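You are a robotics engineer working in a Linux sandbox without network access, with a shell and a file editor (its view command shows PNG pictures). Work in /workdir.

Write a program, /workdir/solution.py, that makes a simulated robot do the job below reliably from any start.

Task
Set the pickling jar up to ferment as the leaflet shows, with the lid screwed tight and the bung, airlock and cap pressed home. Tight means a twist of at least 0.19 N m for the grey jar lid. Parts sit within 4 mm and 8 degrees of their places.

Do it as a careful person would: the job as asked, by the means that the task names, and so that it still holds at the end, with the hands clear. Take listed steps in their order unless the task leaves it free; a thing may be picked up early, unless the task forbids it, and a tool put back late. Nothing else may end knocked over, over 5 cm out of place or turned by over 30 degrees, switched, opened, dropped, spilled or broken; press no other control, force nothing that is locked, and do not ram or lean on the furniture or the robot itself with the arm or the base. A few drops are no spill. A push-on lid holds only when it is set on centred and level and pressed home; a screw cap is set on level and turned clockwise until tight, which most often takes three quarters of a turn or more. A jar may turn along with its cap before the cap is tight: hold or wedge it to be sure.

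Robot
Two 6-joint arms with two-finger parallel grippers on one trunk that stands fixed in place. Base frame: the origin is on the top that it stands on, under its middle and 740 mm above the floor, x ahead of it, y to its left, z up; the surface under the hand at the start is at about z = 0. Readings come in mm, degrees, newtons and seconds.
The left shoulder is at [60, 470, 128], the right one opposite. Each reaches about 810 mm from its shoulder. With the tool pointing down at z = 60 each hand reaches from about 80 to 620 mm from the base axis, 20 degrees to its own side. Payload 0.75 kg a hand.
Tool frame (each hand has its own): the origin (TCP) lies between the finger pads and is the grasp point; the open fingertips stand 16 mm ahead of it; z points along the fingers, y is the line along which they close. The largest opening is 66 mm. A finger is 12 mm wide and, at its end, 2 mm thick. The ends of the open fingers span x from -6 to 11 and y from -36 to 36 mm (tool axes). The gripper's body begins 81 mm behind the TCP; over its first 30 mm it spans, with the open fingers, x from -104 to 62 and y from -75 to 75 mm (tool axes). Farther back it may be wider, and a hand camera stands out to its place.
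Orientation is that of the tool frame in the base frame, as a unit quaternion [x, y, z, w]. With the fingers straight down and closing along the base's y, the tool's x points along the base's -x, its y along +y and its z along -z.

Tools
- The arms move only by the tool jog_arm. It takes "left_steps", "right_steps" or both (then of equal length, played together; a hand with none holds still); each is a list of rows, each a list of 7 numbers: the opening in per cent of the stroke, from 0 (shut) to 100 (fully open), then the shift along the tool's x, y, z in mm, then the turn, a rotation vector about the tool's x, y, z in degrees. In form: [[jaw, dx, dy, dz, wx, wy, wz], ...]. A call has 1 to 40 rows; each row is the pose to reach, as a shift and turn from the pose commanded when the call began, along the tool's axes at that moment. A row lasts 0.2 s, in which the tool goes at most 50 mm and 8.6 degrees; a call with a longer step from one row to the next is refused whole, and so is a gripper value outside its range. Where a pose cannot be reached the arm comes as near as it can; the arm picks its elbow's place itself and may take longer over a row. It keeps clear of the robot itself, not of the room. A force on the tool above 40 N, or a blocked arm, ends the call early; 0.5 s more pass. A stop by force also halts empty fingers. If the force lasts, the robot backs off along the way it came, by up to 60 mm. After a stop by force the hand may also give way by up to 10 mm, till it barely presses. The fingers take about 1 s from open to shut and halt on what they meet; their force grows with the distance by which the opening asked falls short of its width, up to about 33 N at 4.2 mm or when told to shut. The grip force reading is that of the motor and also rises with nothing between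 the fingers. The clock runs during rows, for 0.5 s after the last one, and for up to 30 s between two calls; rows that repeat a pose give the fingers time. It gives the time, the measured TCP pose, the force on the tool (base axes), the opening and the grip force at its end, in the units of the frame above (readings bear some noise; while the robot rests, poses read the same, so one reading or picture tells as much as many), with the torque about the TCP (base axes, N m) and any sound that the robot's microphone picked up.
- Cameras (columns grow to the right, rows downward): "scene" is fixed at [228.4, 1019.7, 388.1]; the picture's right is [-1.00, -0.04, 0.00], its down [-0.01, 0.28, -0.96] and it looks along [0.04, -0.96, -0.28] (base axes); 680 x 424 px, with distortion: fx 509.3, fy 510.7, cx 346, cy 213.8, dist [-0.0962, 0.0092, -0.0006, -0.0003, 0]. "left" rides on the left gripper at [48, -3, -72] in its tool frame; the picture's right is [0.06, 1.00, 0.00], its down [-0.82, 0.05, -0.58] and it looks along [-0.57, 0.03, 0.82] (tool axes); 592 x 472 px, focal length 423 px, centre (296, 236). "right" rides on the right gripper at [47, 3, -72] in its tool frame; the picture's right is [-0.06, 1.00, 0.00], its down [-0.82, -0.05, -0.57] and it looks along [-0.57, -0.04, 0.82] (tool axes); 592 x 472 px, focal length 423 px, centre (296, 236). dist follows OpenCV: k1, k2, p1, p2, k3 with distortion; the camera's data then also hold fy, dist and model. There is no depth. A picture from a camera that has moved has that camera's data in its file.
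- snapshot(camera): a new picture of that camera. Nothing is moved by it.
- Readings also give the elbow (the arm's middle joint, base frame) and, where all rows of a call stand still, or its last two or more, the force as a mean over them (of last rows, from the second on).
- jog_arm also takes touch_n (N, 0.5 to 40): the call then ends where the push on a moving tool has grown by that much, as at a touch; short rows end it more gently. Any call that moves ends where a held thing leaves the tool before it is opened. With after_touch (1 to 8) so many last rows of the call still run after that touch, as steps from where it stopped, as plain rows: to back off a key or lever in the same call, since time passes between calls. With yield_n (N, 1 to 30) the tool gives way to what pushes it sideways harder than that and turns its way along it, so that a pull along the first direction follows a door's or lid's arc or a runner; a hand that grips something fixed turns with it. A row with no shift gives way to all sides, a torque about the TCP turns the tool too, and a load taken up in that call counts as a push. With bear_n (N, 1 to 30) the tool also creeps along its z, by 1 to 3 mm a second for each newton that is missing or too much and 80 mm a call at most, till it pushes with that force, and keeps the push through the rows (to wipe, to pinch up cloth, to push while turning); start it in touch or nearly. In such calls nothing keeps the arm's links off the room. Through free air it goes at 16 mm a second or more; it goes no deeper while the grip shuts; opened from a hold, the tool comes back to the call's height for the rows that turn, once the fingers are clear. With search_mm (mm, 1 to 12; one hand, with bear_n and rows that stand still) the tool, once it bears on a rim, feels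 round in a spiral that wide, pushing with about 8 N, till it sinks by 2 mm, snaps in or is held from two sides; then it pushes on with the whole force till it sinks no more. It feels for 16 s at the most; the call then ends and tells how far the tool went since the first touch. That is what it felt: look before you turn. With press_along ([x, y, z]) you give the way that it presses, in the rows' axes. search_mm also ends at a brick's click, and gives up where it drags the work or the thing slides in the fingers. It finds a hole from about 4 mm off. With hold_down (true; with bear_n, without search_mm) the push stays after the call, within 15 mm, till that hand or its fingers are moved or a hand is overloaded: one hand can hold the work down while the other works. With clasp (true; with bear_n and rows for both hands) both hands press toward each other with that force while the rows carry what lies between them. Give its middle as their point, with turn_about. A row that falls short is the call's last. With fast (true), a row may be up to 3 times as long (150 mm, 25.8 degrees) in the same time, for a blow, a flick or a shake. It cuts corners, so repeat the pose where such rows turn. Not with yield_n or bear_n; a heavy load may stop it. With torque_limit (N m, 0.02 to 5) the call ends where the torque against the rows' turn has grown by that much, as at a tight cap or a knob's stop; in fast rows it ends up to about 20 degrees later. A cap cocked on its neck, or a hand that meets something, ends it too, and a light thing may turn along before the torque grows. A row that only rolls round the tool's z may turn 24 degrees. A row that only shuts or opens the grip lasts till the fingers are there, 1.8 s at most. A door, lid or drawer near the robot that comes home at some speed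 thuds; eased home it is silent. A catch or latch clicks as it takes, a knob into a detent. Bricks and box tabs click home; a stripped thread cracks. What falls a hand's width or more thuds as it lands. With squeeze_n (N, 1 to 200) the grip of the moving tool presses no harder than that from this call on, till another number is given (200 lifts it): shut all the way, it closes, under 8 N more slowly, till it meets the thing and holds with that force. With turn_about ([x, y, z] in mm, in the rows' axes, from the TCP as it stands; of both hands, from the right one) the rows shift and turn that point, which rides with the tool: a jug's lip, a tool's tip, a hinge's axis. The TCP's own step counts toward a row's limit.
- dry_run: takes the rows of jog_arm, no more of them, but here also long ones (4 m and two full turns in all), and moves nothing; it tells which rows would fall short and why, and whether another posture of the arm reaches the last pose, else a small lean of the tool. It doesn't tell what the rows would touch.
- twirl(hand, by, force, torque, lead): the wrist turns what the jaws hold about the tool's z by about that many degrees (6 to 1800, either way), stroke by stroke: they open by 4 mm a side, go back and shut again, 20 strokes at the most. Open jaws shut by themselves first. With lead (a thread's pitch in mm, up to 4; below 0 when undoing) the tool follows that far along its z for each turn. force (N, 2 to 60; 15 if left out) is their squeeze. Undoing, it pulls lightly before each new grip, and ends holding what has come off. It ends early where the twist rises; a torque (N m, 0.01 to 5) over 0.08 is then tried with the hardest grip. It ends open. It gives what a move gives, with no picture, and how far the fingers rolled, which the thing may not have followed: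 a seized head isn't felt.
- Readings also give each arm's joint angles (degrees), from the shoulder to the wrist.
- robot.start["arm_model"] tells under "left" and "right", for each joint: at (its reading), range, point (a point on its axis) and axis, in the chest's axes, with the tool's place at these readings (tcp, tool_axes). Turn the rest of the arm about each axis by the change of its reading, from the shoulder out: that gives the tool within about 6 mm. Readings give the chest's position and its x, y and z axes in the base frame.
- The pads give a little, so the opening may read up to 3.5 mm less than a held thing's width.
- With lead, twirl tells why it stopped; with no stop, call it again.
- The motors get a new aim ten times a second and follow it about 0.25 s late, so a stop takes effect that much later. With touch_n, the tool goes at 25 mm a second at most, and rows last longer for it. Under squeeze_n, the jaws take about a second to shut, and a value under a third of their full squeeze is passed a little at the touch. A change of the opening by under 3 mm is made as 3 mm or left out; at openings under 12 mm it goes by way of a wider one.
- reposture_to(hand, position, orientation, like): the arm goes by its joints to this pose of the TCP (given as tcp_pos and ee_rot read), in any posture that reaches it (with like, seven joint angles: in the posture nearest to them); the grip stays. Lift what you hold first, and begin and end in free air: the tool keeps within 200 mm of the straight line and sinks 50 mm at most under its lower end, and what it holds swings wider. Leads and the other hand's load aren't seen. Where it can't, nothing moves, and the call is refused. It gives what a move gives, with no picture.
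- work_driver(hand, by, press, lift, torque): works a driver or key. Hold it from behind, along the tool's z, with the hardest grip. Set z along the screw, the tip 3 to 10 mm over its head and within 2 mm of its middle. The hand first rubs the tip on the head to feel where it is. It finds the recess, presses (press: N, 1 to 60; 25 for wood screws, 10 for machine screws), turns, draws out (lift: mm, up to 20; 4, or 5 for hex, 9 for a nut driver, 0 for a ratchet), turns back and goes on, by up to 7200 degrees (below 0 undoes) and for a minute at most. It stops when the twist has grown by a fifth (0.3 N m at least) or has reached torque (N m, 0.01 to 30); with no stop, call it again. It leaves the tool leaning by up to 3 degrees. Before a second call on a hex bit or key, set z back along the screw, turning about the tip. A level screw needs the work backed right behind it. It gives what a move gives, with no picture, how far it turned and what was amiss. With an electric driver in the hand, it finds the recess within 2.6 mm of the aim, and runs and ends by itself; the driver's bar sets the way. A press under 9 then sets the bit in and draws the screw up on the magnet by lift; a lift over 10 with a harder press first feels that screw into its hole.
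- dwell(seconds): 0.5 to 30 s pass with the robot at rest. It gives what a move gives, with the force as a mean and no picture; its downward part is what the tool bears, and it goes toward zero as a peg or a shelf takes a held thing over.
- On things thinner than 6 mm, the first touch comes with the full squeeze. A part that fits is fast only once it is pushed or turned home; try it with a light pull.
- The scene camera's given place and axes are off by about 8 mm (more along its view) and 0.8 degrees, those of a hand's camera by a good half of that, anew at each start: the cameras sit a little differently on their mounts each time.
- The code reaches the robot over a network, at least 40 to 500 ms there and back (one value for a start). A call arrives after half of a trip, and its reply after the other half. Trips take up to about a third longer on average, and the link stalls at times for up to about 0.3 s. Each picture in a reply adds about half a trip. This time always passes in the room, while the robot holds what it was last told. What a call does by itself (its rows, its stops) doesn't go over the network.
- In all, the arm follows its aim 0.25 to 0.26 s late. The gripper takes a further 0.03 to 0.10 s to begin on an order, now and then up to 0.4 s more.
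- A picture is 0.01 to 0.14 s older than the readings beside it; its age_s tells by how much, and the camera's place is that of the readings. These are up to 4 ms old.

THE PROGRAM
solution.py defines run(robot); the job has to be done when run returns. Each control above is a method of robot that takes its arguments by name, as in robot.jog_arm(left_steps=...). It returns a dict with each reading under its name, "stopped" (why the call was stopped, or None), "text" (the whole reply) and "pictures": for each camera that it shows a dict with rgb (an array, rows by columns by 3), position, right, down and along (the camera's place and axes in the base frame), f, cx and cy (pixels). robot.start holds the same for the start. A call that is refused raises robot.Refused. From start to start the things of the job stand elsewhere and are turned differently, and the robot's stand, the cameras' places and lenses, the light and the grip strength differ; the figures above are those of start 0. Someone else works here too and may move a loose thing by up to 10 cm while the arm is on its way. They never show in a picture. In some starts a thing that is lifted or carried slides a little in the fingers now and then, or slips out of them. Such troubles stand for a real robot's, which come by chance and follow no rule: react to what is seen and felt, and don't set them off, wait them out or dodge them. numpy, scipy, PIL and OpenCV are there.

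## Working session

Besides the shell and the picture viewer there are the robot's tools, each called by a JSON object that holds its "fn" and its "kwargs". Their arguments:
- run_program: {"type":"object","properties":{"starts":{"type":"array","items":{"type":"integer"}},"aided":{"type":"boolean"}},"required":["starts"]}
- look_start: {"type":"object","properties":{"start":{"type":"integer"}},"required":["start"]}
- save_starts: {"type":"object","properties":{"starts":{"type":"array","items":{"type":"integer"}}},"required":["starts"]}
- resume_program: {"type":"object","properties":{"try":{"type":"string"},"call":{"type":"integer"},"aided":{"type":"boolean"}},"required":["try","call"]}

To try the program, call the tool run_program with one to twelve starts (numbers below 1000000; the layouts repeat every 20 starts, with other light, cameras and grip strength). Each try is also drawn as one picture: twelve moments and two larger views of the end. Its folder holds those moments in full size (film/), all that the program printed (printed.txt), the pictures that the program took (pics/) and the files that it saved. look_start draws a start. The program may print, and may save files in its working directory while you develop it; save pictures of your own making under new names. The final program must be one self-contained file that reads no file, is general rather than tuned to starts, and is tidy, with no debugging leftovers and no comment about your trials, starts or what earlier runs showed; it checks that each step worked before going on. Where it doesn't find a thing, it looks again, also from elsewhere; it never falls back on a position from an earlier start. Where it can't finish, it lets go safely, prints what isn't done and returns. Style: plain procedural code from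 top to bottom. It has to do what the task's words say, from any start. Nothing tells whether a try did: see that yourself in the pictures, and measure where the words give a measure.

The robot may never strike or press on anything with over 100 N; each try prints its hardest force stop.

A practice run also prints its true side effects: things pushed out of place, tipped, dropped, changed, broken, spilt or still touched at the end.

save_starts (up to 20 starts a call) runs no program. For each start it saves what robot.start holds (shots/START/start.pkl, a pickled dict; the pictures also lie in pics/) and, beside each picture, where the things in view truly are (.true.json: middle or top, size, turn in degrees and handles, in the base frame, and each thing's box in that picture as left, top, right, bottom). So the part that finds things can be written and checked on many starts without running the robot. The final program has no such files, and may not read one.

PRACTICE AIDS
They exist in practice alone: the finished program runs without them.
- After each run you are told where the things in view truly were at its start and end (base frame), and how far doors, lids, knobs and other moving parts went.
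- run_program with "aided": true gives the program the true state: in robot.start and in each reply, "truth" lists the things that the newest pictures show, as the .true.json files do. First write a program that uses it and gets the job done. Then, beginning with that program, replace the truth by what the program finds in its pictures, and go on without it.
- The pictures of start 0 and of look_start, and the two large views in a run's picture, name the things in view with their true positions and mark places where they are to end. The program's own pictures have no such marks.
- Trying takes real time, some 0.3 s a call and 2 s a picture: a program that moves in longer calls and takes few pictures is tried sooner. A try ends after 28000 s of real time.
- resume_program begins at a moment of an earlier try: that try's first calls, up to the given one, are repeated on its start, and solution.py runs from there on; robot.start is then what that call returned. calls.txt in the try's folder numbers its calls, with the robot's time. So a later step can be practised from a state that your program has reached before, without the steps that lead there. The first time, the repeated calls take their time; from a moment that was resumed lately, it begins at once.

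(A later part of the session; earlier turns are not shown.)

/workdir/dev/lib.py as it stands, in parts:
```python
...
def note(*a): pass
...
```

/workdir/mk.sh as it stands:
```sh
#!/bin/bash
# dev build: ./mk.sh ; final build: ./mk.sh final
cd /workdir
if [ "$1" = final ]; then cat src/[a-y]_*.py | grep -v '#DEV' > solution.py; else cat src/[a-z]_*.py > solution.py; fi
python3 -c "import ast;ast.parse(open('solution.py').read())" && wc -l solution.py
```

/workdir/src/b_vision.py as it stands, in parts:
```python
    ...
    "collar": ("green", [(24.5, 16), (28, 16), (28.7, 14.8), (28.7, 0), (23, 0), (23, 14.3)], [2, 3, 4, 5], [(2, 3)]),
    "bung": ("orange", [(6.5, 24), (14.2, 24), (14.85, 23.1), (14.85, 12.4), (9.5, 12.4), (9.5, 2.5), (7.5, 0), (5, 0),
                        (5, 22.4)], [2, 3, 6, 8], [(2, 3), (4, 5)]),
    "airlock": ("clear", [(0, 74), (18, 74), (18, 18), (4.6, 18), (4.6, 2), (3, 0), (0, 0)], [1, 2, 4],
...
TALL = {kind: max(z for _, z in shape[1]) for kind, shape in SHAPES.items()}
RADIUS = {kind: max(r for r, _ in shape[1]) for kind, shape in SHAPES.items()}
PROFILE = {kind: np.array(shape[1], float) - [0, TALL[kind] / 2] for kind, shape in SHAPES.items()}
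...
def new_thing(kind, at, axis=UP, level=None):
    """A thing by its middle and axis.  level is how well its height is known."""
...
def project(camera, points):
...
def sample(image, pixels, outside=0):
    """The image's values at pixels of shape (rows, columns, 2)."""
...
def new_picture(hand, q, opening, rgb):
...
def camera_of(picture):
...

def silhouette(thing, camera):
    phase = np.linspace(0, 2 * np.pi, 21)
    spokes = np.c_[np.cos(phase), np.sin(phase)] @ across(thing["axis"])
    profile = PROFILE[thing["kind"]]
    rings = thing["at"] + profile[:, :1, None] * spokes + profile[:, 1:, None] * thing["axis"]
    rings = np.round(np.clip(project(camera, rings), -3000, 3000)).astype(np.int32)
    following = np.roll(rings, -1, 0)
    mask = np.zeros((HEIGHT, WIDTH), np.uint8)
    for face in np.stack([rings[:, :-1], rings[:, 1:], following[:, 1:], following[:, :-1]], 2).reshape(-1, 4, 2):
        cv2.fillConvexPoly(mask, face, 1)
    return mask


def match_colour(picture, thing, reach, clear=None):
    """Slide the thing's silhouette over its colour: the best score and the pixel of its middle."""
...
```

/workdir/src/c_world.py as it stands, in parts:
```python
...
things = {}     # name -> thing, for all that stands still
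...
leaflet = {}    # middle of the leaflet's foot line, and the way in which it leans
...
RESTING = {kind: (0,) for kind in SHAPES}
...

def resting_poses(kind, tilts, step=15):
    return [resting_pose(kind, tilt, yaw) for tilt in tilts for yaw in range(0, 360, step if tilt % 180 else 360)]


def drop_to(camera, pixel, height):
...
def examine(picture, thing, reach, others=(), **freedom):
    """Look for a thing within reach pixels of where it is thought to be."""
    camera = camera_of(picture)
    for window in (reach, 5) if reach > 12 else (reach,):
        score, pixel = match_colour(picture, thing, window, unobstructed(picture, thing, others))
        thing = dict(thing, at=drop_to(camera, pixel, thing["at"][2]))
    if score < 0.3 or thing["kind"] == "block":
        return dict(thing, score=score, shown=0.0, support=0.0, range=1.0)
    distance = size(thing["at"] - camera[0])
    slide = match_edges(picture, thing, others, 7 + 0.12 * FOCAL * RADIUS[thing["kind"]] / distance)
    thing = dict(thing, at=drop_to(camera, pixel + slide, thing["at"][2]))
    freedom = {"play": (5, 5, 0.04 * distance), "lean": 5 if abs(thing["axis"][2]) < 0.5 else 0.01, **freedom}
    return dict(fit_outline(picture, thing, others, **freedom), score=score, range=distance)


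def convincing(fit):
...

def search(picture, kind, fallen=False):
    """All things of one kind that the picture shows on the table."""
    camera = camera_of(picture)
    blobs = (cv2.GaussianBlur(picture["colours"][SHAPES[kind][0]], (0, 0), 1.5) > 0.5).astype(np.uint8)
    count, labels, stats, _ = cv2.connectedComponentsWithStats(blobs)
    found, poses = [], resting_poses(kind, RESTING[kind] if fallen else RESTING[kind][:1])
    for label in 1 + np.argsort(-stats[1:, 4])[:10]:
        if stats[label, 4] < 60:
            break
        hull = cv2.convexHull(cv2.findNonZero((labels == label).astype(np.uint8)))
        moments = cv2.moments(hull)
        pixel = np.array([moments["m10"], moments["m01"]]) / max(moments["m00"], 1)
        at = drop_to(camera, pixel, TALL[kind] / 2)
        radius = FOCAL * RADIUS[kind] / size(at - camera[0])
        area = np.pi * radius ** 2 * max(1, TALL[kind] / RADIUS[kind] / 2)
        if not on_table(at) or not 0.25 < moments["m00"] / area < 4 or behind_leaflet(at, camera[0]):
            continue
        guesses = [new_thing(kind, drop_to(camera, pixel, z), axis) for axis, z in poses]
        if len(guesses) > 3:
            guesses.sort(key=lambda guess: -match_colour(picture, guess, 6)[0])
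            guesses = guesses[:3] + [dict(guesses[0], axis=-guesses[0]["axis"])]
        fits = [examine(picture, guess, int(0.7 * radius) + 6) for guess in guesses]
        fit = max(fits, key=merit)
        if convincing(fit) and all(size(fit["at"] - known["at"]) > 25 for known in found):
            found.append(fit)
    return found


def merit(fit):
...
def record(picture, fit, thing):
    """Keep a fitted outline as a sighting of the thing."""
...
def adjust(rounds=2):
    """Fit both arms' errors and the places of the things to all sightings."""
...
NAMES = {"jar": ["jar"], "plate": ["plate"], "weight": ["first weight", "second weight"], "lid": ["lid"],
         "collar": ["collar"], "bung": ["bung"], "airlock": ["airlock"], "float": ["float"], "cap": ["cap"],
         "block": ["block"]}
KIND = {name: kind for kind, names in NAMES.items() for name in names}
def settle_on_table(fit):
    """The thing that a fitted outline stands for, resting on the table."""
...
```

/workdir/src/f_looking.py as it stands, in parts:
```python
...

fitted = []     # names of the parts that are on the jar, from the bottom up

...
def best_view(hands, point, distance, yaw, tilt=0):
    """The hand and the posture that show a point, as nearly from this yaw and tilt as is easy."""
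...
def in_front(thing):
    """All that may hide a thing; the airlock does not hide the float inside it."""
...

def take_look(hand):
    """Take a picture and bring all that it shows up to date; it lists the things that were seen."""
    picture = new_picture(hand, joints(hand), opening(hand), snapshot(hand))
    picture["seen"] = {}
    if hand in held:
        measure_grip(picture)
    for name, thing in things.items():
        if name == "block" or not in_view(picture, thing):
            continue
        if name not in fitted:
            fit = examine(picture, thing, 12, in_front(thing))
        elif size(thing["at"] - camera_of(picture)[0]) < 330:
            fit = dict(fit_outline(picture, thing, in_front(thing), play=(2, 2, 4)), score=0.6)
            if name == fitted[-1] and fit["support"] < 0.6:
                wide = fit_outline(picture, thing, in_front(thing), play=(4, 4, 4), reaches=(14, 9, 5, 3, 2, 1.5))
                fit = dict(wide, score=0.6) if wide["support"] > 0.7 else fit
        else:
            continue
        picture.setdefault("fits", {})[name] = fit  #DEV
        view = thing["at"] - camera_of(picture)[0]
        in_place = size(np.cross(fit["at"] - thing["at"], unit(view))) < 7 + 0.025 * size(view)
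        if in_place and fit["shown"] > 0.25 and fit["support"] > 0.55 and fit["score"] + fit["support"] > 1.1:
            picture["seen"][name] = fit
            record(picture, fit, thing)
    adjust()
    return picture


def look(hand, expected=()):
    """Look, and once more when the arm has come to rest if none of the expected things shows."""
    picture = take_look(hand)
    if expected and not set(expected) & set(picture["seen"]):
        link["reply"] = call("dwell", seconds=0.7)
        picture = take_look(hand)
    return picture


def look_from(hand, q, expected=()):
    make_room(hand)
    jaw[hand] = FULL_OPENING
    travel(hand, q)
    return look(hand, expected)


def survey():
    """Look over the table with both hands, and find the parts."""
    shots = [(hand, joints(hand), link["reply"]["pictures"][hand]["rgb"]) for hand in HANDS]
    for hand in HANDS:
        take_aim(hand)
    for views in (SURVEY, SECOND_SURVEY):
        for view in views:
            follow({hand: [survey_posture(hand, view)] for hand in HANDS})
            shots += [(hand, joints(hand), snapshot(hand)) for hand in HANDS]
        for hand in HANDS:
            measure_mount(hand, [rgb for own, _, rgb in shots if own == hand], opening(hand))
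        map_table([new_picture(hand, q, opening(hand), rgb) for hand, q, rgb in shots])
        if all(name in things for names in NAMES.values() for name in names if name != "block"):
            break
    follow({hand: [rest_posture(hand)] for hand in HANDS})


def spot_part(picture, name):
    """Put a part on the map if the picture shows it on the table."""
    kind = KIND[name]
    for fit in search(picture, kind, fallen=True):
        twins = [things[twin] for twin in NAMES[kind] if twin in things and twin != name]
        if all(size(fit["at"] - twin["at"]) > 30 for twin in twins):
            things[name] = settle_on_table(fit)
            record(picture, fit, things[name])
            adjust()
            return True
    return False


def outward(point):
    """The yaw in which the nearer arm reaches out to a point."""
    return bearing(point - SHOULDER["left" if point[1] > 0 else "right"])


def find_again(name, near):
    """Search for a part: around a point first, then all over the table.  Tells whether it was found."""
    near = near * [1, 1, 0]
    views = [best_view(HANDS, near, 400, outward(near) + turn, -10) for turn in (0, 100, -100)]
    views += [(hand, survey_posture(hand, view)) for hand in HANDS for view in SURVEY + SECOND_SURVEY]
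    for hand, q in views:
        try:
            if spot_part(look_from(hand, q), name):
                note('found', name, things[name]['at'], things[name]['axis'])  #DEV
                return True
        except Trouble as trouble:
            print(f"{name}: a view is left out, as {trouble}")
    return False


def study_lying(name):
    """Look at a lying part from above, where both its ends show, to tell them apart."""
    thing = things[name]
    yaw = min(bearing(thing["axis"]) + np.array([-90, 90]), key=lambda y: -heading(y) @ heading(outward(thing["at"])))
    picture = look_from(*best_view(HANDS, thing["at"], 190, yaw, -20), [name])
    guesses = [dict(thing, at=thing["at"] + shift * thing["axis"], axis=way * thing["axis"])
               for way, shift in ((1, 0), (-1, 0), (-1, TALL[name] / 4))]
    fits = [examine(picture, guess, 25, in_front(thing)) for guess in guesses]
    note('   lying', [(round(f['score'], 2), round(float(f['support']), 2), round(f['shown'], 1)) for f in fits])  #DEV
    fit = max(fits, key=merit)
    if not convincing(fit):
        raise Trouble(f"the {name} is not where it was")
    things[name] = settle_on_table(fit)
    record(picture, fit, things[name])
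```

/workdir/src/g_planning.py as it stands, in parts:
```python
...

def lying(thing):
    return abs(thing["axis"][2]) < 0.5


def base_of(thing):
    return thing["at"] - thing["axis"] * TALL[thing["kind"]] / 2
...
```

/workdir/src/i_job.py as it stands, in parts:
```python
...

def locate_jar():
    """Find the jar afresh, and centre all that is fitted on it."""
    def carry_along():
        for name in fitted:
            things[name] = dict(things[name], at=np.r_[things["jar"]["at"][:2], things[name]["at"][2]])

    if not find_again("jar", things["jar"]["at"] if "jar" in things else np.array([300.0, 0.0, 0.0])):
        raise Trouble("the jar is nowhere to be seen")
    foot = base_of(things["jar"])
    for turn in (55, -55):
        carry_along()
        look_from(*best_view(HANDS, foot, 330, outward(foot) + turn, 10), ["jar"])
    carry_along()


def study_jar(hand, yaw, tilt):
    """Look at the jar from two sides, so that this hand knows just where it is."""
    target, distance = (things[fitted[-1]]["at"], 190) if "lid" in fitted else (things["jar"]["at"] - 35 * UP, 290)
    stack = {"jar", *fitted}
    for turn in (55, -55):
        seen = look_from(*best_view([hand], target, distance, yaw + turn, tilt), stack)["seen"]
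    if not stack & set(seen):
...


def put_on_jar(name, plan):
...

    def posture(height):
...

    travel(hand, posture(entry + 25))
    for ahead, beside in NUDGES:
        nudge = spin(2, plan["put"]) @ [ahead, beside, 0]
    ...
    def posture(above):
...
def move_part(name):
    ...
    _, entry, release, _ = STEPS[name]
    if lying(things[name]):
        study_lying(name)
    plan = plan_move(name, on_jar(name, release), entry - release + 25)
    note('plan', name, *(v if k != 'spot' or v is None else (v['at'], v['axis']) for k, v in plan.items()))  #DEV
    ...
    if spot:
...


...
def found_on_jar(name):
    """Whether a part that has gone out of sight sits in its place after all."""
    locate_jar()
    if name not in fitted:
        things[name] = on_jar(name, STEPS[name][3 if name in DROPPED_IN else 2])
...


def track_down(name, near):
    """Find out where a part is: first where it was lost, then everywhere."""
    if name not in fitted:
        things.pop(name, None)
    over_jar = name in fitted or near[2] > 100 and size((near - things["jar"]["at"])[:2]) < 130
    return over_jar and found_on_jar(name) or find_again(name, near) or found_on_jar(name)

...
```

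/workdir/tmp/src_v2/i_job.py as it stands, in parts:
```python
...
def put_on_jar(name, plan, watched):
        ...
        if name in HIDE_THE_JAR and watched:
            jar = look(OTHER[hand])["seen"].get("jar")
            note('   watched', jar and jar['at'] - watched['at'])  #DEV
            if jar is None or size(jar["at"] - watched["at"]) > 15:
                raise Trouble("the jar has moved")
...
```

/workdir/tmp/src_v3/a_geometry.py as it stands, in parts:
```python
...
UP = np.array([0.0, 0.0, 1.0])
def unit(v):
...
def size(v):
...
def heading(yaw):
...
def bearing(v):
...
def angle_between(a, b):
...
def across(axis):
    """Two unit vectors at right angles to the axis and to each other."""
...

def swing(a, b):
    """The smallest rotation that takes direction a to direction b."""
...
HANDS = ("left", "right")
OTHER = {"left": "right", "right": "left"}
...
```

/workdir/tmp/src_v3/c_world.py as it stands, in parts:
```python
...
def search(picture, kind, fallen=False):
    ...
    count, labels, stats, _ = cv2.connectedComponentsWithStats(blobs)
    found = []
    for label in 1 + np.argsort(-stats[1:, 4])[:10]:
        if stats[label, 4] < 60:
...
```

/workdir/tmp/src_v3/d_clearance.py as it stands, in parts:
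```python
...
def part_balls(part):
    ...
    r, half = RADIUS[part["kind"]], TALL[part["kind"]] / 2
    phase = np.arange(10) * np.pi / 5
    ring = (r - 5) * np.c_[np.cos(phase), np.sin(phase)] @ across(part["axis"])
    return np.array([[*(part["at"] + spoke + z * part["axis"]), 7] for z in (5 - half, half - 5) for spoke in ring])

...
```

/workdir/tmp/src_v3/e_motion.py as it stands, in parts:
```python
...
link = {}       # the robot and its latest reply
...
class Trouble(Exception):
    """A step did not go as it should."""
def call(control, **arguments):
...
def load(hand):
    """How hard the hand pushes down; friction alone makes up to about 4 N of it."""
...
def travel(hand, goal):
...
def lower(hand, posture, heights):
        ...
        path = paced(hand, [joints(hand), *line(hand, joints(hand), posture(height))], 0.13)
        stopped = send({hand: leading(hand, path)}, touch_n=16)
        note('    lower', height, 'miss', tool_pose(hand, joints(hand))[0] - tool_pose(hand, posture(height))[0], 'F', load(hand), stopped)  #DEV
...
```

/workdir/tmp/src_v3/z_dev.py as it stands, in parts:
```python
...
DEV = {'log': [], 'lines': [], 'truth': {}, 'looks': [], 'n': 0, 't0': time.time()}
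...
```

```bash
cd /workdir && python3 - <<'E'
def sub(f,a,b,n=1):
    s=open(f).read()
    assert s.count(a)>=1,(f,a)
    open(f,'w').write(s.replace(a,b,n))
sub('src/e_motion.py','touch_n=16','touch_n=30')
f='src/f_looking.py'
sub(f,'''        view = thing["at"] - camera_of(picture)[0]
        in_place = size(np.cross(fit["at"] - thing["at"], unit(view))) < 7 + 0.025 * size(view)
        if in_place and fit["shown"] > 0.25 and fit["support"] > 0.55 and fit["score"] + fit["support"] > 1.1:
''','''        plain = fit["shown"] > 0.25 and fit["support"] > 0.55 and fit["score"] + fit["support"] > 1.1
        if plain and in_place(picture, fit, thing):
''')
sub(f,'''def take_look(hand):''','''def in_place(picture, fit, thing):
    """Whether an outline lies in the direction in which the map has the thing."""
    view = thing["at"] - camera_of(picture)[0]
    return size(np.cross(fit["at"] - thing["at"], unit(view))) < 7 + 0.025 * size(view)


def take_look(hand):''')
s=open(f).read()
a,b=s.index('def look(hand'),s.index('def look_from')
s=s[:a]+'''def spot_part(picture, name):
    """Put a part on the map if the picture shows it on the table."""
    kind = KIND[name]
    for fit in search(picture, kind, fallen=True):
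        twins = [things[twin] for twin in NAMES[kind] if twin in things and twin != name]
        if all(size(fit["at"] - twin["at"]) > 30 for twin in twins):
            things[name] = settle_on_table(fit)
            record(picture, fit, things[name])
            adjust()
            return True
    return False


def centre_on_jar():
    for name in fitted:
        things[name] = dict(things[name], at=np.r_[things["jar"]["at"][:2], things[name]["at"][2]])


def jar_elsewhere(picture):
    if "jar" not in things or "jar" in picture["seen"]:
        return False
    return any(not in_place(picture, fit, things["jar"]) for fit in search(picture, "jar"))


def look(hand, expected=()):
    """Look, and once more when the arm has come to rest if the picture is not as expected."""
    picture = take_look(hand)
    if expected and not set(expected) & set(picture["seen"]) or jar_elsewhere(picture):
        link["reply"] = call("dwell", seconds=0.7)
        picture = take_look(hand)
        if jar_elsewhere(picture):
            spot_part(picture, "jar")
            centre_on_jar()
            raise Trouble("the jar has been moved")
    return picture


'''+s[b:]
a=s.index('def spot_part',s.index('def survey():'));b=s.index('def outward')
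s=s[:a]+s[b:]
a=s.index('def study_lying')
s=s[:a]+'''def look_closely(name, yaw, tilt):
    return look_from(*best_view(HANDS, things[name]["at"], 180, yaw, tilt), [name])


def outward_first(yaws, point):
    return sorted(yaws, key=lambda yaw: -heading(yaw) @ heading(outward(point)))


def study_pose(name):
    """Settle how a part rests, from a view that shows both its ends."""
    thing, kind = things[name], KIND[name]
    if lying(thing):
        picture = look_closely(name, outward_first(bearing(thing["axis"]) + np.array([-90, 90]), thing["at"])[0], -20)
    else:
        picture = look_closely(name, outward(thing["at"]), 15)
    guesses = likely_poses(picture, kind, project(camera_of(picture), thing["at"]), RESTING[kind], 45)
    fits = [examine(picture, guess, 45, in_front(thing)) for guess in guesses]
    note('   poses', [(np.round(f['axis'], 1).tolist(), round(f['score'], 2), round(float(f['support']), 2)) for f in fits])  #DEV
    fit = max(fits, key=merit)
    if not convincing(fit):
        raise Trouble(f"the {name} is not where it was")
    things[name] = settle_on_table(fit)
    record(picture, fit, things[name])
    if kind in OPEN_END:
        find_open_end(name)


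def find_open_end(name):
    """Tell the ends of the float or the cap apart: the open one is dark within its rim."""
    thing = things[name]
    for yaw in outward_first(bearing(thing["axis"]) + np.array([0, 180]), thing["at"]):
        picture = look_closely(name, yaw, 15)
        fit, camera = picture["seen"].get(name), camera_of(picture)
        facing = unit(camera[0] - fit["at"]) @ fit["axis"] if fit else 0
        if abs(facing) > 0.4:
            end = fit["at"] + np.sign(facing) * fit["axis"] * TALL[name] / 2
            rings = end + np.multiply.outer(OPEN_END[name], spokes_about(fit["axis"]))
            rim, inside = sample(picture["image"], project(camera, rings)).sum(-1) + 10
            note('   open end', facing, np.percentile(inside / rim, 30))  #DEV
            thing["axis"] *= np.sign(facing) * (-1 if np.percentile(inside / rim, 30) < 0.75 else 1)
            return
    raise Trouble(f"no end of the {name} can be seen")


'''
s=s.replace('''fitted = []''','''# The radii of the rim at a hollow part's open end, and of the dark ring within it.
OPEN_END = {"float": (8.8, 5.5), "cap": (19.4, 16.5)}

fitted = []''',1)
open(f,'w').write(s)

b_='src/b_vision.py'
sub(b_,'''def silhouette(thing, camera):
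    phase = np.linspace(0, 2 * np.pi, 21)
    spokes = np.c_[np.cos(phase), np.sin(phase)] @ across(thing["axis"])
    profile = PROFILE[thing["kind"]]
''','''def silhouette(thing, camera):
    profile, spokes = PROFILE[thing["kind"]], spokes_about(thing["axis"])
''')
sub('src/a_geometry.py','''def swing(''','''def spokes_about(axis, count=20):
    """Unit vectors once around the axis, the last like the first."""
    phase = np.linspace(0, 2 * np.pi, count + 1)
    return np.c_[np.cos(phase), np.sin(phase)] @ across(axis)


def swing(''')
sub('src/d_clearance.py','''    phase = np.arange(10) * np.pi / 5
    ring = (r - 5) * np.c_[np.cos(phase), np.sin(phase)] @ across(part["axis"])
''','''    ring = (r - 5) * spokes_about(part["axis"], 10)
''')
c='src/c_world.py'
sub(c,'''        guesses = [new_thing(kind, drop_to(camera, pixel, z), axis) for axis, z in poses]
        if len(guesses) > 3:
            guesses.sort(key=lambda guess: -match_colour(picture, guess, 6)[0])
            guesses = guesses[:3] + [dict(guesses[0], axis=-guesses[0]["axis"])]
        fits = [examine(picture, guess, int(0.7 * radius) + 6) for guess in guesses]
        fit = max(fits, key=merit)
''','''        guesses = likely_poses(picture, kind, pixel, RESTING[kind] if fallen else RESTING[kind][:1], 6)
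        fit = max((examine(picture, guess, int(0.7 * radius) + 6) for guess in guesses), key=merit)
''')
sub(c,'''    found, poses = [], resting_poses(kind, RESTING[kind] if fallen else RESTING[kind][:1])
''','''    found = []
''')
sub(c,'''def search(picture''','''def likely_poses(picture, kind, pixel, tilts, reach):
    """The ways of resting, near a pixel, that suit its colours best: a few for each tilt."""
    likely = []
    for tilt in tilts:
        guesses = [new_thing(kind, drop_to(camera_of(picture), pixel, z), axis) for axis, z in resting_poses(kind, [tilt])]
        if len(guesses) > 1:
            order = np.argsort([-match_colour(picture, guess, reach)[0] for guess in guesses])
            guesses = [guesses[k] for k in (*order[:3], order[0] - len(order) // 2)]
        likely += guesses
    return likely


def search(picture''')
sub(c,'''def resting_poses(''','''def lying(thing):
    return abs(thing["axis"][2]) < 0.5


def resting_poses(''')
sub(c,'''5 if abs(thing["axis"][2]) < 0.5 else 0.01''','''5 if lying(thing) else 0.01''')
sub('src/g_planning.py','''def lying(thing):
    return abs(thing["axis"][2]) < 0.5


''','')
j='src/i_job.py'
s=open(j).read()
a,b=s.index('def locate_jar'),s.index('def study_jar')
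s=s[:a]+'''def locate_jar():
    """Find the jar afresh, and centre all that is fitted on it."""
    if not find_again("jar", things["jar"]["at"] if "jar" in things else np.array([300.0, 0.0, 0.0])):
        raise Trouble("the jar is nowhere to be seen")
    foot = base_of(things["jar"])
    for turn in (55, -55):
        centre_on_jar()
        look_from(*best_view(HANDS, foot, 330, outward(foot) + turn, 10), ["jar"])
    centre_on_jar()


'''+s[b:]
s=s.replace('''        locate_jar()
        raise Trouble("the jar was not where it had been")''','''        raise Trouble("the jar is not where it was")''')
s=s.replace('''    travel(hand, posture(entry + 25))
''','''    look(OTHER[hand])
    travel(hand, posture(entry + 25))
''')
s=s.replace('''    if lying(things[name]):
        study_lying(name)
''','''    if lying(things[name]) or setbacks and len(RESTING[KIND[name]]) > 1:
        study_pose(name)
''')
s=s.replace('''    """Whether a part that has gone out of sight sits in its place after all."""
    locate_jar()
''','''    """Whether a part that has gone out of sight sits in its place after all."""
''')
s=s.replace('''    """Find out where a part is: first where it was lost, then everywhere."""
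    if name not in fitted:
        things.pop(name, None)
    over_jar = name in fitted or near[2] > 100 and size((near - things["jar"]["at"])[:2]) < 130
''','''    """Find out where the jar and a part are; the part first where it was lost, then everywhere."""
    over_jar = name in fitted or near[2] > 100 and size((near - things["jar"]["at"])[:2]) < 130
    if name not in fitted:
        things.pop(name, None)
    locate_jar()
''')
open(j,'w').write(s)
E
cat > dev/t_pose.py <<'E'
exec(open('/workdir/dev/lib.py').read())
# pose decisions and open-end ratios on logged pictures
def load_look(D,k):
    for a,b in zip((things,held,errors,mount),k['before']): a.clear();a.update(b)
    fitted[:]=k['before'][4];leaflet.update(D['leaflet'])
    h=k['hand'];rgb=np.ascontiguousarray(cv2.imdecode(D['log'][k['i']]['reply']['png'][h],1)[:,:,::-1])
    return new_picture(h,k['q'],k['opening'],rgb)
if __name__=='__main__':
  for run in sys.argv[1:]:
    D=pickle.load(open(f'/workdir/runs/{run}/dev.pkl','rb'))
    for k in D['looks']:
        p=load_look(D,k)
        if held: continue
        cam=camera_of(p)
        for name in ('float','cap','bung'):
            t=things.get(name)
            tr=[x for x in D['log'][k['i']]['reply'].get('truth') or [] if x['name'].endswith(name)]
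            if t is None or name in fitted or not tr: continue
            d=size(t['at']-cam[0]);u=project(cam,t['at'])
            if not 150<d<215 or abs(u-[295,172]).max()>50: continue
            t0=time.time()
            fits=[examine(p,g,45,in_front(t)) for g in likely_poses(p,name,u,RESTING[name],45)]
            fit=max(fits,key=merit);s=settle_on_table(fit)
            rivals=[merit(f) for f in fits if abs(f['axis']@fit['axis'] if name!='bung' else max(f['axis']@fit['axis'],0))<0.95]
            txt=''
            if name in OPEN_END:
                facing=unit(cam[0]-fit['at'])@fit['axis']
                end=fit['at']+np.sign(facing)*fit['axis']*TALL[name]/2
                rim,inside=sample(p['image'],project(cam,end+np.multiply.outer(OPEN_END[name],spokes_about(fit['axis'])))).sum(-1)+10
                txt=f"facing {abs(facing):.2f} ratio {np.percentile(inside/rim,30):.2f} open {unit(cam[0]-fit['at'])@t['axis']<0}"
            print(run[-2:],k['n'],name,'true',tr[0]['tilt'],'got',round(angle_between(UP,s['axis'])),f"dir {s['axis']@t['axis']:.2f} m {merit(fit):.2f}/{max(rivals,default=0):.2f}",convincing(fit),txt,f'{time.time()-t0:.1f}s')
E
python3 dev/t_pose.py 016_start83 016_start89 016_start92 015_start68 015_start70 015_start62 015_start63 2>&1 | cut -c1-120
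```

```text
83 42 float true 88 got 90 dir 1.00 m 1.56/0.49 True facing 0.10 ratio 0.92 open True 0.3s
83 44 float true 88 got 90 dir -1.00 m 1.56/0.93 True facing 0.54 ratio 1.21 open True 0.3s
83 46 float true 88 got 90 dir 1.00 m 1.66/0.40 True facing 0.36 ratio 0.91 open True 0.3s
83 48 float true 88 got 90 dir 1.00 m 1.24/0.61 True facing 0.64 ratio 0.99 open False 0.3s
83 50 float true 88 got 90 dir -1.00 m 1.23/0.59 True facing 0.46 ratio 0.74 open False 0.3s
83 70 float true 180 got 180 dir 1.00 m 1.63/0.44 True facing 0.99 ratio 0.06 open True 0.3s
83 72 float true 180 got 0 dir -1.00 m 1.56/0.85 True facing 0.80 ratio 0.22 open True 0.2s
83 74 float true 180 got 0 dir -1.00 m 1.51/0.98 True facing 0.80 ratio 0.22 open True 0.2s
83 76 float true 180 got 180 dir 1.00 m 0.96/0.60 True facing 0.89 ratio 0.12 open True 0.2s
83 79 float true 180 got 0 dir -1.00 m 1.41/0.76 True facing 0.89 ratio 0.14 open True 0.2s
83 100 cap true 90 got 90 dir -1.00 m 1.53/0.40 True facing 0.05 ratio 0.98 open False 0.3s
83 102 cap true 90 got 90 dir 1.00 m 1.57/0.90 True facing 0.58 ratio 0.46 open True 0.3s
83 104 cap true 90 got 90 dir 1.00 m 1.70/0.69 True facing 0.40 ratio 0.30 open True 0.3s
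83 106 cap true 90 got 90 dir -1.00 m 1.69/0.76 True facing 0.61 ratio 0.89 open False 0.3s
83 109 cap true 90 got 90 dir 1.00 m 1.67/0.47 True facing 0.54 ratio 0.87 open False 0.3s
83 131 cap true 180 got 0 dir -1.00 m 1.68/0.57 True facing 0.99 ratio 0.38 open True 0.3s
83 133 cap true 180 got 0 dir -1.00 m 1.74/1.02 True facing 0.80 ratio 0.45 open True 0.4s
83 135 cap true 180 got 0 dir -1.00 m 1.70/1.09 True facing 0.80 ratio 0.49 open True 0.3s
83 138 cap true 180 got 0 dir -1.00 m 1.56/0.99 True facing 0.80 ratio 0.37 open True 0.3s
83 140 cap true 180 got 180 dir 1.00 m 1.44/0.88 True facing 0.81 ratio 0.38 open True 0.3s
83 164 bung true 90 got 90 dir 1.00 m 1.70/0.87 True  0.5s
83 166 bung true 90 got 90 dir 1.00 m 1.42/0.99 True  0.5s
83 168 bung true 90 got 90 dir 1.00 m 1.39/1.05 True  0.5s
83 171 bung true 90 got 90 dir 1.00 m 1.38/0.95 True  0.5s
83 173 bung true 90 got 90 dir 1.00 m 1.44/0.87 True  0.5s
83 192 bung true 180 got 180 dir 1.00 m 1.24/1.08 True  0.5s
83 194 bung true 180 got 180 dir 1.00 m 1.16/0.98 True  0.5s
83 196 bung true 180 got 180 dir 1.00 m 1.21/1.08 True  0.5s
83 199 bung true 180 got 180 dir 1.00 m 1.05/0.94 True  0.5s
83 201 bung true 180 got 0 dir -1.00 m 1.18/1.14 True  0.5s
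89 41 float true 90 got 90 dir 1.00 m 1.55/0.47 True facing 0.01 ratio 0.99 open False 0.2s
89 43 float true 90 got 90 dir -1.00 m 1.59/0.94 True facing 0.56 ratio 0.91 open True 0.3s
89 45 float true 90 got 90 dir 1.00 m 1.63/0.40 True facing 0.41 ratio 0.23 open True 0.3s
89 48 float true 90 got 90 dir -1.00 m 1.51/0.82 True facing 0.68 ratio 0.98 open False 0.2s
89 51 float true 90 got 90 dir 1.00 m 1.44/0.41 True facing 0.20 ratio 0.93 open False 0.3s
89 87 cap true 90 got 90 dir -1.00 m 1.34/0.39 True facing 0.00 ratio 0.99 open True 0.3s
89 90 cap true 90 got 90 dir -1.00 m 1.45/0.80 True facing 0.54 ratio 0.73 open True 0.3s
89 93 cap true 90 got 90 dir -1.00 m 1.67/0.58 True facing 0.43 ratio 0.77 open True 0.3s
89 96 cap true 90 got 90 dir -1.00 m 1.72/0.75 True facing 0.61 ratio 0.83 open False 0.3s
89 99 cap true 90 got 90 dir 1.00 m 1.70/0.78 True facing 0.43 ratio 0.88 open False 0.3s
89 121 cap true 180 got 180 dir 1.00 m 1.72/0.66 True facing 0.99 ratio 0.37 open True 0.3s
89 124 cap true 180 got 0 dir -1.00 m 1.75/0.98 True facing 0.80 ratio 0.43 open True 0.3s
89 127 cap true 180 got 0 dir -1.00 m 1.69/1.02 True facing 0.80 ratio 0.50 open True 0.3s
89 130 cap true 180 got 0 dir -1.00 m 1.36/0.96 True facing 0.80 ratio 0.32 open True 0.3s
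89 134 cap true 180 got 0 dir -1.00 m 1.40/1.10 True facing 0.80 ratio 0.34 open True 0.3s
92 45 float true 88 got 90 dir 1.00 m 1.66/0.56 True facing 0.06 ratio 0.94 open True 0.2s
92 47 float true 88 got 90 dir -1.00 m 1.53/0.92 True facing 0.55 ratio 1.09 open True 0.3s
92 49 float true 88 got 90 dir 1.00 m 1.52/0.52 True facing 0.37 ratio 0.85 open True 0.3s
92 51 float true 88 got 90 dir -1.00 m 1.48/0.60 True facing 0.61 ratio 0.92 open False 0.3s
92 54 float true 88 got 90 dir -1.00 m 1.43/0.41 True facing 0.32 ratio 0.82 open False 0.3s
92 74 float true 180 got 0 dir -1.00 m 1.37/0.43 True facing 0.99 ratio 0.07 open True 0.2s
92 76 float true 180 got 0 dir -1.00 m 1.63/0.95 True facing 0.80 ratio 0.21 open True 0.2s
92 78 float true 180 got 0 dir -1.00 m 1.73/0.98 True facing 0.80 ratio 0.20 open True 0.2s
92 80 float true 180 got 180 dir 1.00 m 1.23/0.82 True facing 0.80 ratio 0.07 open True 0.2s
92 83 float true 180 got 0 dir -1.00 m 1.40/0.75 True facing 0.89 ratio 0.11 open True 0.2s
92 108 cap true 90 got 90 dir -1.00 m 1.40/0.31 True facing 0.04 ratio 1.00 open True 0.3s
92 110 cap true 90 got 90 dir -1.00 m 1.61/0.74 True facing 0.54 ratio 0.74 open True 0.3s
92 112 cap true 90 got 90 dir 1.00 m 1.69/0.63 True facing 0.45 ratio 0.47 open True 0.3s
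92 114 cap true 90 got 90 dir 1.00 m 1.73/0.68 True facing 0.60 ratio 0.96 open False 0.3s
92 116 cap true 90 got 90 dir 1.00 m 1.75/0.74 True facing 0.40 ratio 0.97 open False 0.3s
92 135 cap true 180 got 180 dir 1.00 m 1.66/0.56 True facing 0.99 ratio 0.35 open True 0.3s
92 137 cap true 180 got 180 dir 1.00 m 1.76/0.97 True facing 0.80 ratio 0.35 open True 0.3s
92 139 cap true 180 got 0 dir -1.00 m 1.72/1.07 True facing 0.80 ratio 0.51 open True 0.3s
92 141 cap true 180 got 0 dir -1.00 m 1.41/0.61 True facing 0.89 ratio 0.37 open True 0.3s
92 144 cap true 180 got 180 dir 1.00 m 1.49/0.86 True facing 0.89 ratio 0.51 open True 0.3s
92 166 bung true 90 got 90 dir 1.00 m 1.61/0.94 True  0.5s
92 168 bung true 90 got 90 dir 1.00 m 1.40/0.95 True  0.5s
92 170 bung true 90 got 90 dir 1.00 m 1.35/0.92 True  0.5s
92 172 bung true 90 got 90 dir 1.00 m 1.19/0.95 True  0.5s
92 174 bung true 90 got 90 dir 1.00 m 1.30/0.93 True  0.5s
92 198 bung true 180 got 0 dir -1.00 m 1.32/1.24 True  0.5s
92 200 bung true 180 got 180 dir 1.00 m 1.19/0.90 True  0.5s
92 202 bung true 180 got 180 dir 1.00 m 1.26/1.03 True  0.5s
92 205 bung true 180 got 180 dir 1.00 m 1.26/1.02 True  0.5s
92 207 bung true 180 got 180 dir 1.00 m 1.21/0.91 True  0.5s
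68 201 bung true 63 got 63 dir 0.83 m 1.43/0.83 True  0.3s
68 203 bung true 63 got 63 dir 0.84 m 1.58/0.94 True  0.3s
68 207 bung true 63 got 63 dir 0.84 m 1.57/0.90 True  0.3s
68 209 bung true 63 got 63 dir 0.84 m 1.57/0.94 True  0.3s
68 213 bung true 63 got 63 dir 0.83 m 1.62/0.85 True  0.3s
68 215 bung true 63 got 63 dir 0.83 m 1.59/0.88 True  0.3s
68 219 bung true 63 got 63 dir 0.82 m 1.62/0.87 True  0.3s
68 221 bung true 63 got 63 dir 0.82 m 1.61/0.76 True  0.3s
68 225 bung true 63 got 63 dir 0.82 m 1.54/0.85 True  0.3s
68 227 bung true 63 got 63 dir 0.83 m 1.58/0.84 True  0.3s
68 231 bung true 63 got 63 dir 0.82 m 1.60/0.84 True  0.3s
68 233 bung true 63 got 63 dir 0.82 m 1.61/0.85 True  0.3s
68 237 bung true 63 got 63 dir 0.84 m 1.59/0.86 True  0.3s
68 239 bung true 63 got 63 dir 0.83 m 1.54/0.74 True  0.3s
68 243 bung true 63 got 63 dir 0.83 m 1.50/0.80 True  0.3s
68 245 bung true 63 got 63 dir 0.83 m 1.60/0.86 True  0.3s
68 249 bung true 63 got 63 dir 0.83 m 1.53/0.88 True  0.3s
68 251 bung true 63 got 63 dir 0.83 m 1.57/0.82 True  0.3s
68 255 bung true 63 got 63 dir 0.82 m 1.57/0.86 True  0.3s
68 257 bung true 63 got 63 dir 0.83 m 1.54/0.84 True  0.3s
68 261 bung true 63 got 63 dir 0.83 m 1.56/0.82 True  0.3s
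68 263 bung true 63 got 63 dir 0.82 m 1.57/0.83 True  0.3s
70 235 bung true 180 got 180 dir 1.00 m 1.12/0.73 True  0.5s
70 251 bung true 63 got 63 dir 0.89 m 1.62/0.82 True  0.3s
70 253 bung true 63 got 63 dir 0.89 m 1.63/0.88 True  0.3s
70 259 bung true 63 got 63 dir 0.89 m 1.61/0.91 True  0.3s
70 277 bung true 63 got 63 dir 0.89 m 1.59/0.94 True  0.3s
70 279 bung true 63 got 63 dir 0.89 m 1.65/0.85 True  0.3s
70 285 bung true 63 got 63 dir 0.89 m 1.61/0.81 True  0.3s
70 287 bung true 63 got 63 dir 0.89 m 1.64/0.81 True  0.3s
70 293 bung true 63 got 63 dir 0.89 m 1.58/0.89 True  0.3s
70 299 bung true 63 got 63 dir 0.89 m 1.61/0.87 True  0.3s
70 301 bung true 63 got 63 dir 0.89 m 1.66/0.90 True  0.3s
70 303 bung true 63 got 63 dir -0.88 m 1.72/0.84 True  0.6s
70 315 bung true 63 got 63 dir 0.89 m 1.61/0.80 True  0.3s
70 317 bung true 63 got 63 dir 0.89 m 1.57/0.85 True  0.3s
70 323 bung true 63 got 63 dir 0.89 m 1.65/0.86 True  0.3s
70 325 bung true 63 got 63 dir 0.89 m 1.60/0.93 True  0.3s
70 331 bung true 63 got 63 dir 0.89 m 1.68/0.81 True  0.3s
70 333 bung true 63 got 63 dir 0.89 m 1.69/0.90 True  0.3s
70 339 bung true 63 got 63 dir 0.89 m 1.63/0.85 True  0.3s
70 341 bung true 63 got 63 dir 0.89 m 1.62/0.81 True  0.3s
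62 214 bung true 90 got 90 dir 1.00 m 1.50/0.81 True  0.3s
62 230 bung true 90 got 90 dir 1.00 m 1.52/0.81 True  0.3s
62 236 bung true 90 got 90 dir 1.00 m 1.34/1.21 True  0.5s
62 246 bung true 180 got 180 dir 1.00 m 1.49/0.87 True  0.6s
62 260 bung true 180 got 180 dir 1.00 m 1.38/0.90 True  0.6s
62 279 bung true 90 got 90 dir 1.00 m 1.47/0.95 True  0.3s
62 298 bung true 90 got 90 dir 1.00 m 1.54/0.82 True  0.3s
62 307 bung true 90 got 90 dir 1.00 m 1.32/1.16 True  0.6s
62 318 bung true 90 got 90 dir 1.00 m 1.61/0.79 True  0.3s
62 320 bung true 90 got 90 dir 1.00 m 1.52/0.82 True  0.4s
62 322 bung true 90 got 90 dir 1.00 m 1.38/0.82 True  0.6s
62 333 bung true 90 got 90 dir 1.00 m 1.41/0.80 True  0.3s
62 348 bung true 90 got 90 dir 1.00 m 1.30/0.81 True  0.3s
62 367 bung true 90 got 90 dir 1.00 m 1.64/0.79 True  0.3s
62 376 bung true 90 got 90 dir 1.00 m 1.34/1.17 True  0.6s
63 268 bung true 63 got 63 dir 0.89 m 1.49/0.79 True  0.3s
63 270 bung true 63 got 63 dir 0.89 m 1.61/0.85 True  0.3s
63 274 bung true 63 got 63 dir 0.89 m 1.62/0.80 True  0.3s
63 276 bung true 63 got 63 dir 0.89 m 1.52/0.77 True  0.3s
63 280 bung true 63 got 63 dir 0.89 m 1.63/0.84 True  0.3s
63 282 bung true 63 got 63 dir 0.89 m 1.58/0.85 True  0.3s
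63 286 bung true 63 got 63 dir 0.89 m 1.62/0.87 True  0.3s
63 288 bung true 63 got 63 dir 0.89 m 1.49/0.93 True  0.3s
63 292 bung true 63 got 63 dir 0.89 m 1.53/0.87 True  0.3s
63 294 bung true 63 got 63 dir 0.89 m 1.65/0.92 True  0.3s
```

```bash
cd /workdir && sed -i 's/(5, 22.4)\], \[2, 3, 6, 8\]/(5, 22.4)], [2, 3, 6, 7, 8]/' src/b_vision.py && python3 - <<'E'
s=open('/workdir/dev/t_pose.py').read()
a,b=s.index("                rim,inside="),s.index("            print(")
s=s[:a]+'''                txt=f"facing {abs(facing):.2f} open {unit(cam[0]-fit['at'])@t['axis']<0} "
                for R in (.7,.8,.88):
                    v=sample(p['image'],project(cam,end+np.multiply.outer(np.linspace(.15,R,8)*RADIUS[name],spokes_about(fit['axis'])))).sum(-1)+10
                    txt+=' %.2f'%np.divide(*np.percentile(v,[10,90]))
                if abs(facing)<.35: continue
'''+s[b:]
open('/workdir/dev/t_pose.py','w').write(s)
E
python3 dev/t_pose.py 016_start83 016_start89 016_start92 > tmp/o.txt; grep -v bung tmp/o.txt | awk '{print $3,$5,$16,$14,$17,$18,$19}' | sort | column -c 200; grep "bung true 180" tmp/o.txt; python3 dev/crops.py 016_start83:bung:188:201 016_start92:bung:194:207
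```

```text
83 192 bung true 180 got 180 dir 1.00 m 1.21/1.10 True  0.6s
83 194 bung true 180 got 180 dir 1.00 m 1.17/0.98 True  0.5s
83 196 bung true 180 got 180 dir 1.00 m 1.20/1.08 True  0.6s
83 199 bung true 180 got 180 dir 1.00 m 1.12/0.94 True  0.6s
83 201 bung true 180 got 180 dir 1.00 m 1.25/1.18 True  0.6s
92 198 bung true 180 got 180 dir 1.00 m 1.31/1.06 True  0.6s
92 200 bung true 180 got 180 dir 1.00 m 1.27/0.90 True  0.6s
92 202 bung true 180 got 180 dir 1.00 m 1.31/0.99 True  0.6s
92 205 bung true 180 got 180 dir 1.00 m 1.34/1.02 True  0.5s
92 207 bung true 180 got 180 dir 1.00 m 1.29/0.91 True  0.6sbash: column: command not found
```

View /workdir/tmp/show.png

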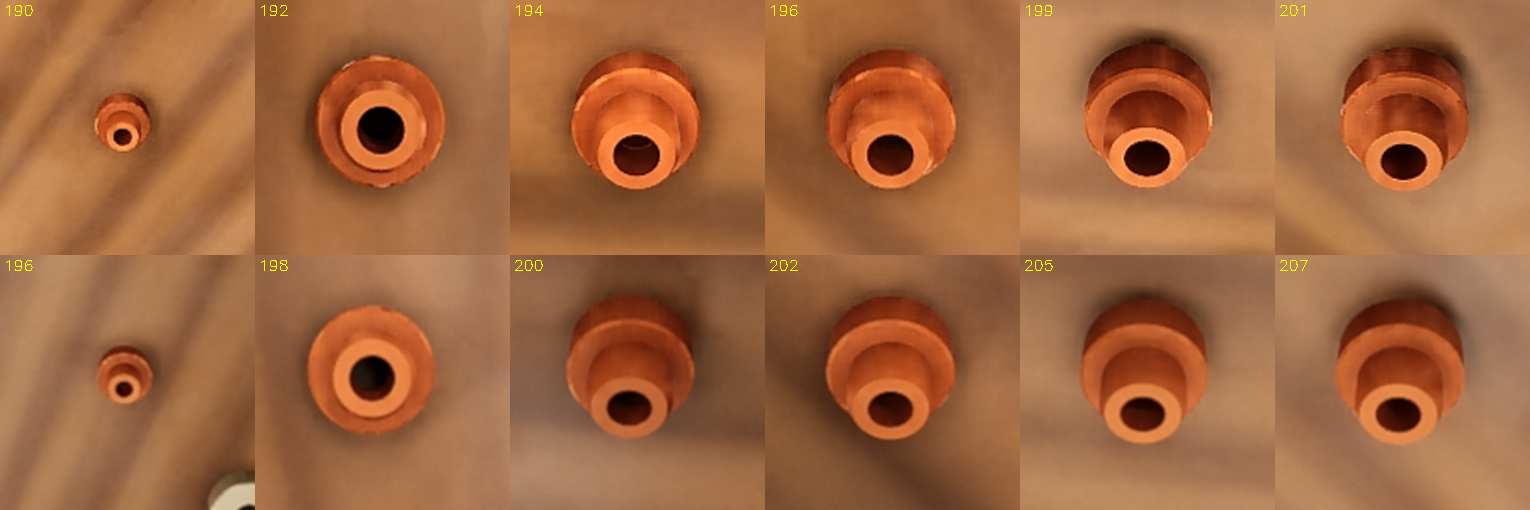

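```bash
cd /workdir && grep -v bung tmp/o.txt | awk '{print $3,$5,$16,$14,$17,$18,$19}' | sort | paste - - - ; sed -i 's/(9.5, 12.4), (9.5, 2.5), (7.5, 0), (5, 0),/(9.6, 12.4), (9.4, 4), (8.3, 0), (5, 0),/' src/b_vision.py; python3 dev/t_pose.py 016_start83 016_start92 | grep bung | cut -c1-60 | paste - -
```

```text
cap 180 True 0.80 0.15 0.16 0.16	cap 180 True 0.80 0.17 0.18 0.19	cap 180 True 0.80 0.23 0.24 0.24
cap 180 True 0.80 0.35 0.35 0.34	cap 180 True 0.80 0.37 0.38 0.36	cap 180 True 0.80 0.44 0.45 0.43
cap 180 True 0.80 0.47 0.45 0.43	cap 180 True 0.80 0.50 0.47 0.44	cap 180 True 0.80 0.55 0.53 0.49
cap 180 True 0.81 0.18 0.19 0.19	cap 180 True 0.89 0.17 0.17 0.19	cap 180 True 0.89 0.31 0.24 0.26
cap 180 True 0.99 0.53 0.38 0.44	cap 180 True 0.99 0.54 0.38 0.42	cap 180 True 0.99 0.56 0.46 0.48
cap 90 False 0.40 0.89 0.88 0.86	cap 90 False 0.43 0.86 0.83 0.81	cap 90 False 0.54 0.88 0.87 0.85
cap 90 False 0.60 0.89 0.88 0.86	cap 90 False 0.61 0.83 0.82 0.80	cap 90 False 0.61 0.89 0.88 0.85
cap 90 True 0.40 0.48 0.44 0.30	cap 90 True 0.43 0.42 0.39 0.37	cap 90 True 0.45 0.64 0.61 0.44
cap 90 True 0.54 0.59 0.57 0.52	cap 90 True 0.54 0.63 0.60 0.54	cap 90 True 0.58 0.43 0.43 0.39
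float 180 True 0.80 0.11 0.09 0.07	float 180 True 0.80 0.12 0.13 0.13	float 180 True 0.80 0.13 0.13 0.13
float 180 True 0.80 0.14 0.12 0.13	float 180 True 0.80 0.14 0.15 0.14	float 180 True 0.89 0.12 0.08 0.07
float 180 True 0.89 0.15 0.10 0.09	float 180 True 0.89 0.15 0.11 0.10	float 180 True 0.99 0.06 0.06 0.06
float 180 True 0.99 0.07 0.05 0.05	float 88 False 0.46 0.79 0.72 0.59	float 88 False 0.61 0.85 0.80 0.77
float 88 False 0.64 0.82 0.79 0.78	float 88 True 0.36 0.31 0.32 0.34	float 88 True 0.37 0.32 0.32 0.34
float 88 True 0.54 0.35 0.35 0.35	float 88 True 0.55 0.27 0.27 0.27	float 90 False 0.68 0.85 0.81 0.80
float 90 True 0.41 0.32 0.30 0.26	float 90 True 0.56 0.27 0.28 0.27	
83 164 bung true 90 got 90 dir 1.00 m 1.66/0.85 True  0.5s	83 166 bung true 90 got 90 dir 1.00 m 1.65/0.99 True  0.5s
83 168 bung true 90 got 90 dir 1.00 m 1.51/1.06 True  0.5s	83 171 bung true 90 got 90 dir 1.00 m 1.49/1.00 True  0.5s
83 173 bung true 90 got 90 dir 1.00 m 1.57/0.83 True  0.5s	83 192 bung true 180 got 180 dir 1.00 m 1.40/1.10 True  0.5s
83 194 bung true 180 got 180 dir 1.00 m 1.37/0.97 True  0.5s	83 196 bung true 180 got 180 dir 1.00 m 1.46/1.08 True  0.5s
83 199 bung true 180 got 180 dir 1.00 m 1.35/0.98 True  0.5s	83 201 bung true 180 got 180 dir 1.00 m 1.48/1.18 True  0.5s
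92 166 bung true 90 got 90 dir 1.00 m 1.64/0.88 True  0.6s	92 168 bung true 90 got 90 dir 1.00 m 1.68/0.95 True  0.6s
92 170 bung true 90 got 90 dir 1.00 m 1.53/0.84 True  0.6s	92 172 bung true 90 got 90 dir 1.00 m 1.27/0.85 True  0.6s
92 174 bung true 90 got 90 dir 1.00 m 1.39/0.87 True  0.6s	92 198 bung true 180 got 180 dir 1.00 m 1.58/1.06 True  0.6s
92 200 bung true 180 got 180 dir 1.00 m 1.54/0.85 True  0.6s	92 202 bung true 180 got 180 dir 1.00 m 1.61/0.99 True  0.6s
92 205 bung true 180 got 180 dir 1.00 m 1.64/0.93 True  0.6s	92 207 bung true 180 got 180 dir 1.00 m 1.58/0.80 True  0.6s
```

```bash
cd /workdir && python3 - <<'E'
def sub(f,a,b,n=1):
    s=open(f).read()
    assert s.count(a)>=1,(f,a)
    open(f,'w').write(s.replace(a,b,n))
f='src/f_looking.py'
sub(f,'''# The radii of the rim at a hollow part's open end, and of the dark ring within it.
OPEN_END = {"float": (8.8, 5.5), "cap": (19.4, 16.5)}
''','''# The parts that are open at their base, with a radius that takes in the hole and some of its rim.
OPEN_END = {"float": 7.6, "cap": 19.2}
''')
sub(f,'''the open one is dark within its rim."""''','''the closed one is evenly bright."""''')
sub(f,'''            rings = end + np.multiply.outer(OPEN_END[name], spokes_about(fit["axis"]))
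            rim, inside = sample(picture["image"], project(camera, rings)).sum(-1) + 10
            note('   open end', facing, np.percentile(inside / rim, 30))  #DEV
            thing["axis"] *= np.sign(facing) * (-1 if np.percentile(inside / rim, 30) < 0.75 else 1)
''','''            face = end + np.multiply.outer(np.linspace(2, OPEN_END[name], 8), spokes_about(fit["axis"]))
            dark, bright = np.percentile(sample(picture["image"], project(camera, face)).sum(-1) + 10, [10, 90])
            note('   open end', facing, dark / bright)  #DEV
            thing["axis"] = thing["axis"] * np.sign(facing) * (1 if dark > 0.66 * bright else -1)
''')
sub(f,'picture = look_closely(name, yaw, 15)\n        fit','picture = look_closely(name, yaw, 20)\n        fit')
E
cat > dev/t_jar.py <<'E'
exec(open('/workdir/dev/t_pose.py').read().split("if __name__")[0])
for run in sys.argv[1:]:
    D=pickle.load(open(f'/workdir/runs/{run}/dev.pkl','rb'));n=0;t0=time.time();out=[];miss=[]
    for k in D['looks']:
        p=load_look(D,k)
        p['seen']={}
        for name,fit in k['fits'].items():
            if name not in things: continue
            if fit["shown"] > 0.25 and fit["support"] > 0.55 and fit["score"] + fit["support"] > 1.1:
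                if in_place(p,fit,things[name]): p['seen'][name]=fit
                else: miss.append((k['n'],name[:5],round(size(np.cross(fit['at']-things[name]['at'],unit(fit['at']-camera_of(p)[0])))),round(size(fit['at']-camera_of(p)[0]))))
        n+='jar' not in p['seen']
        if jar_elsewhere(p): out.append((k['n'],np.round(search(p,'jar')[0]['at']-things['jar']['at']).tolist()))
    print(run,len(D['looks']),n,f'{time.time()-t0:.0f}s',out,'\n   off:',miss[:14])
E
(python3 dev/t_jar.py 015_start60 015_start61 015_start62 015_start65 015_start67 016_start89 > tmp/o1.txt &  python3 dev/t_jar.py 015_start74 015_start70 015_start63 015_start68 016_start83 016_start92 > tmp/o2.txt; wait); cat tmp/o1.txt tmp/o2.txt | cut -c1-500
```

```text
015_start60 69 58 2s [] 
   off: []
015_start61 107 69 3s [(42, [85.0, 36.0, -4.0]), (44, [86.0, 38.0, -2.0]), (55, [86.0, 32.0, 5.0])] 
   off: []
015_start62 89 65 3s [] 
   off: []
015_start65 64 52 2s [] 
   off: []
015_start67 64 50 2s [] 
   off: []
016_start89 31 28 1s [(130, [-97.0, -8.0, 1.0]), (138, [-99.0, -24.0, -7.0]), (140, [-96.0, -21.0, -4.0])] 
   off: []
015_start74 114 100 4s [(39, [21.0, 75.0, -6.0]), (46, [19.0, 76.0, -8.0]), (54, [20.0, 78.0, -9.0]), (60, [19.0, 77.0, -9.0]), (66, [19.0, 77.0, -9.0]), (75, [18.0, 77.0, -9.0]), (85, [18.0, 79.0, -10.0]), (91, [18.0, 78.0, -10.0]), (105, [16.0, 59.0, 6.0])] 
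   off: [(39, 'jar', 31, 748), (46, 'jar', 29, 749), (54, 'jar', 29, 753), (60, 'jar', 29, 749), (66, 'jar', 29, 750), (75, 'jar', 29, 751), (85, 'jar', 28, 753), (91, 'jar', 28, 752)]
015_start70 93 65 3s [] 
   off: []
015_start63 69 48 2s [] 
   off: []
015_start68 69 36 2s [] 
   off: []
016_start83 54 40 1s [] 
   off: []
016_start92 54 48 1s [] 
   off: []
```

```bash
cd /workdir && sed -i 's/< 7 + 0.025 \* size(view)/< 7 + 0.015 * size(view)/' src/f_looking.py && python3 dev/t_jar.py 015_start60 015_start62 015_start67 016_start83 016_start92 015_start65 | cut -c1-300; ./mk.sh; python3 -m pyflakes solution.py 2>/dev/null | head
```

```text
015_start60 69 58 2s [] 
   off: []
015_start62 89 65 3s [] 
   off: []
015_start67 64 50 2s [] 
   off: []
016_start83 54 40 1s [] 
   off: []
016_start92 54 48 1s [] 
   off: []
015_start65 64 52 2s [] 
   off: []
1972 solution.py
```

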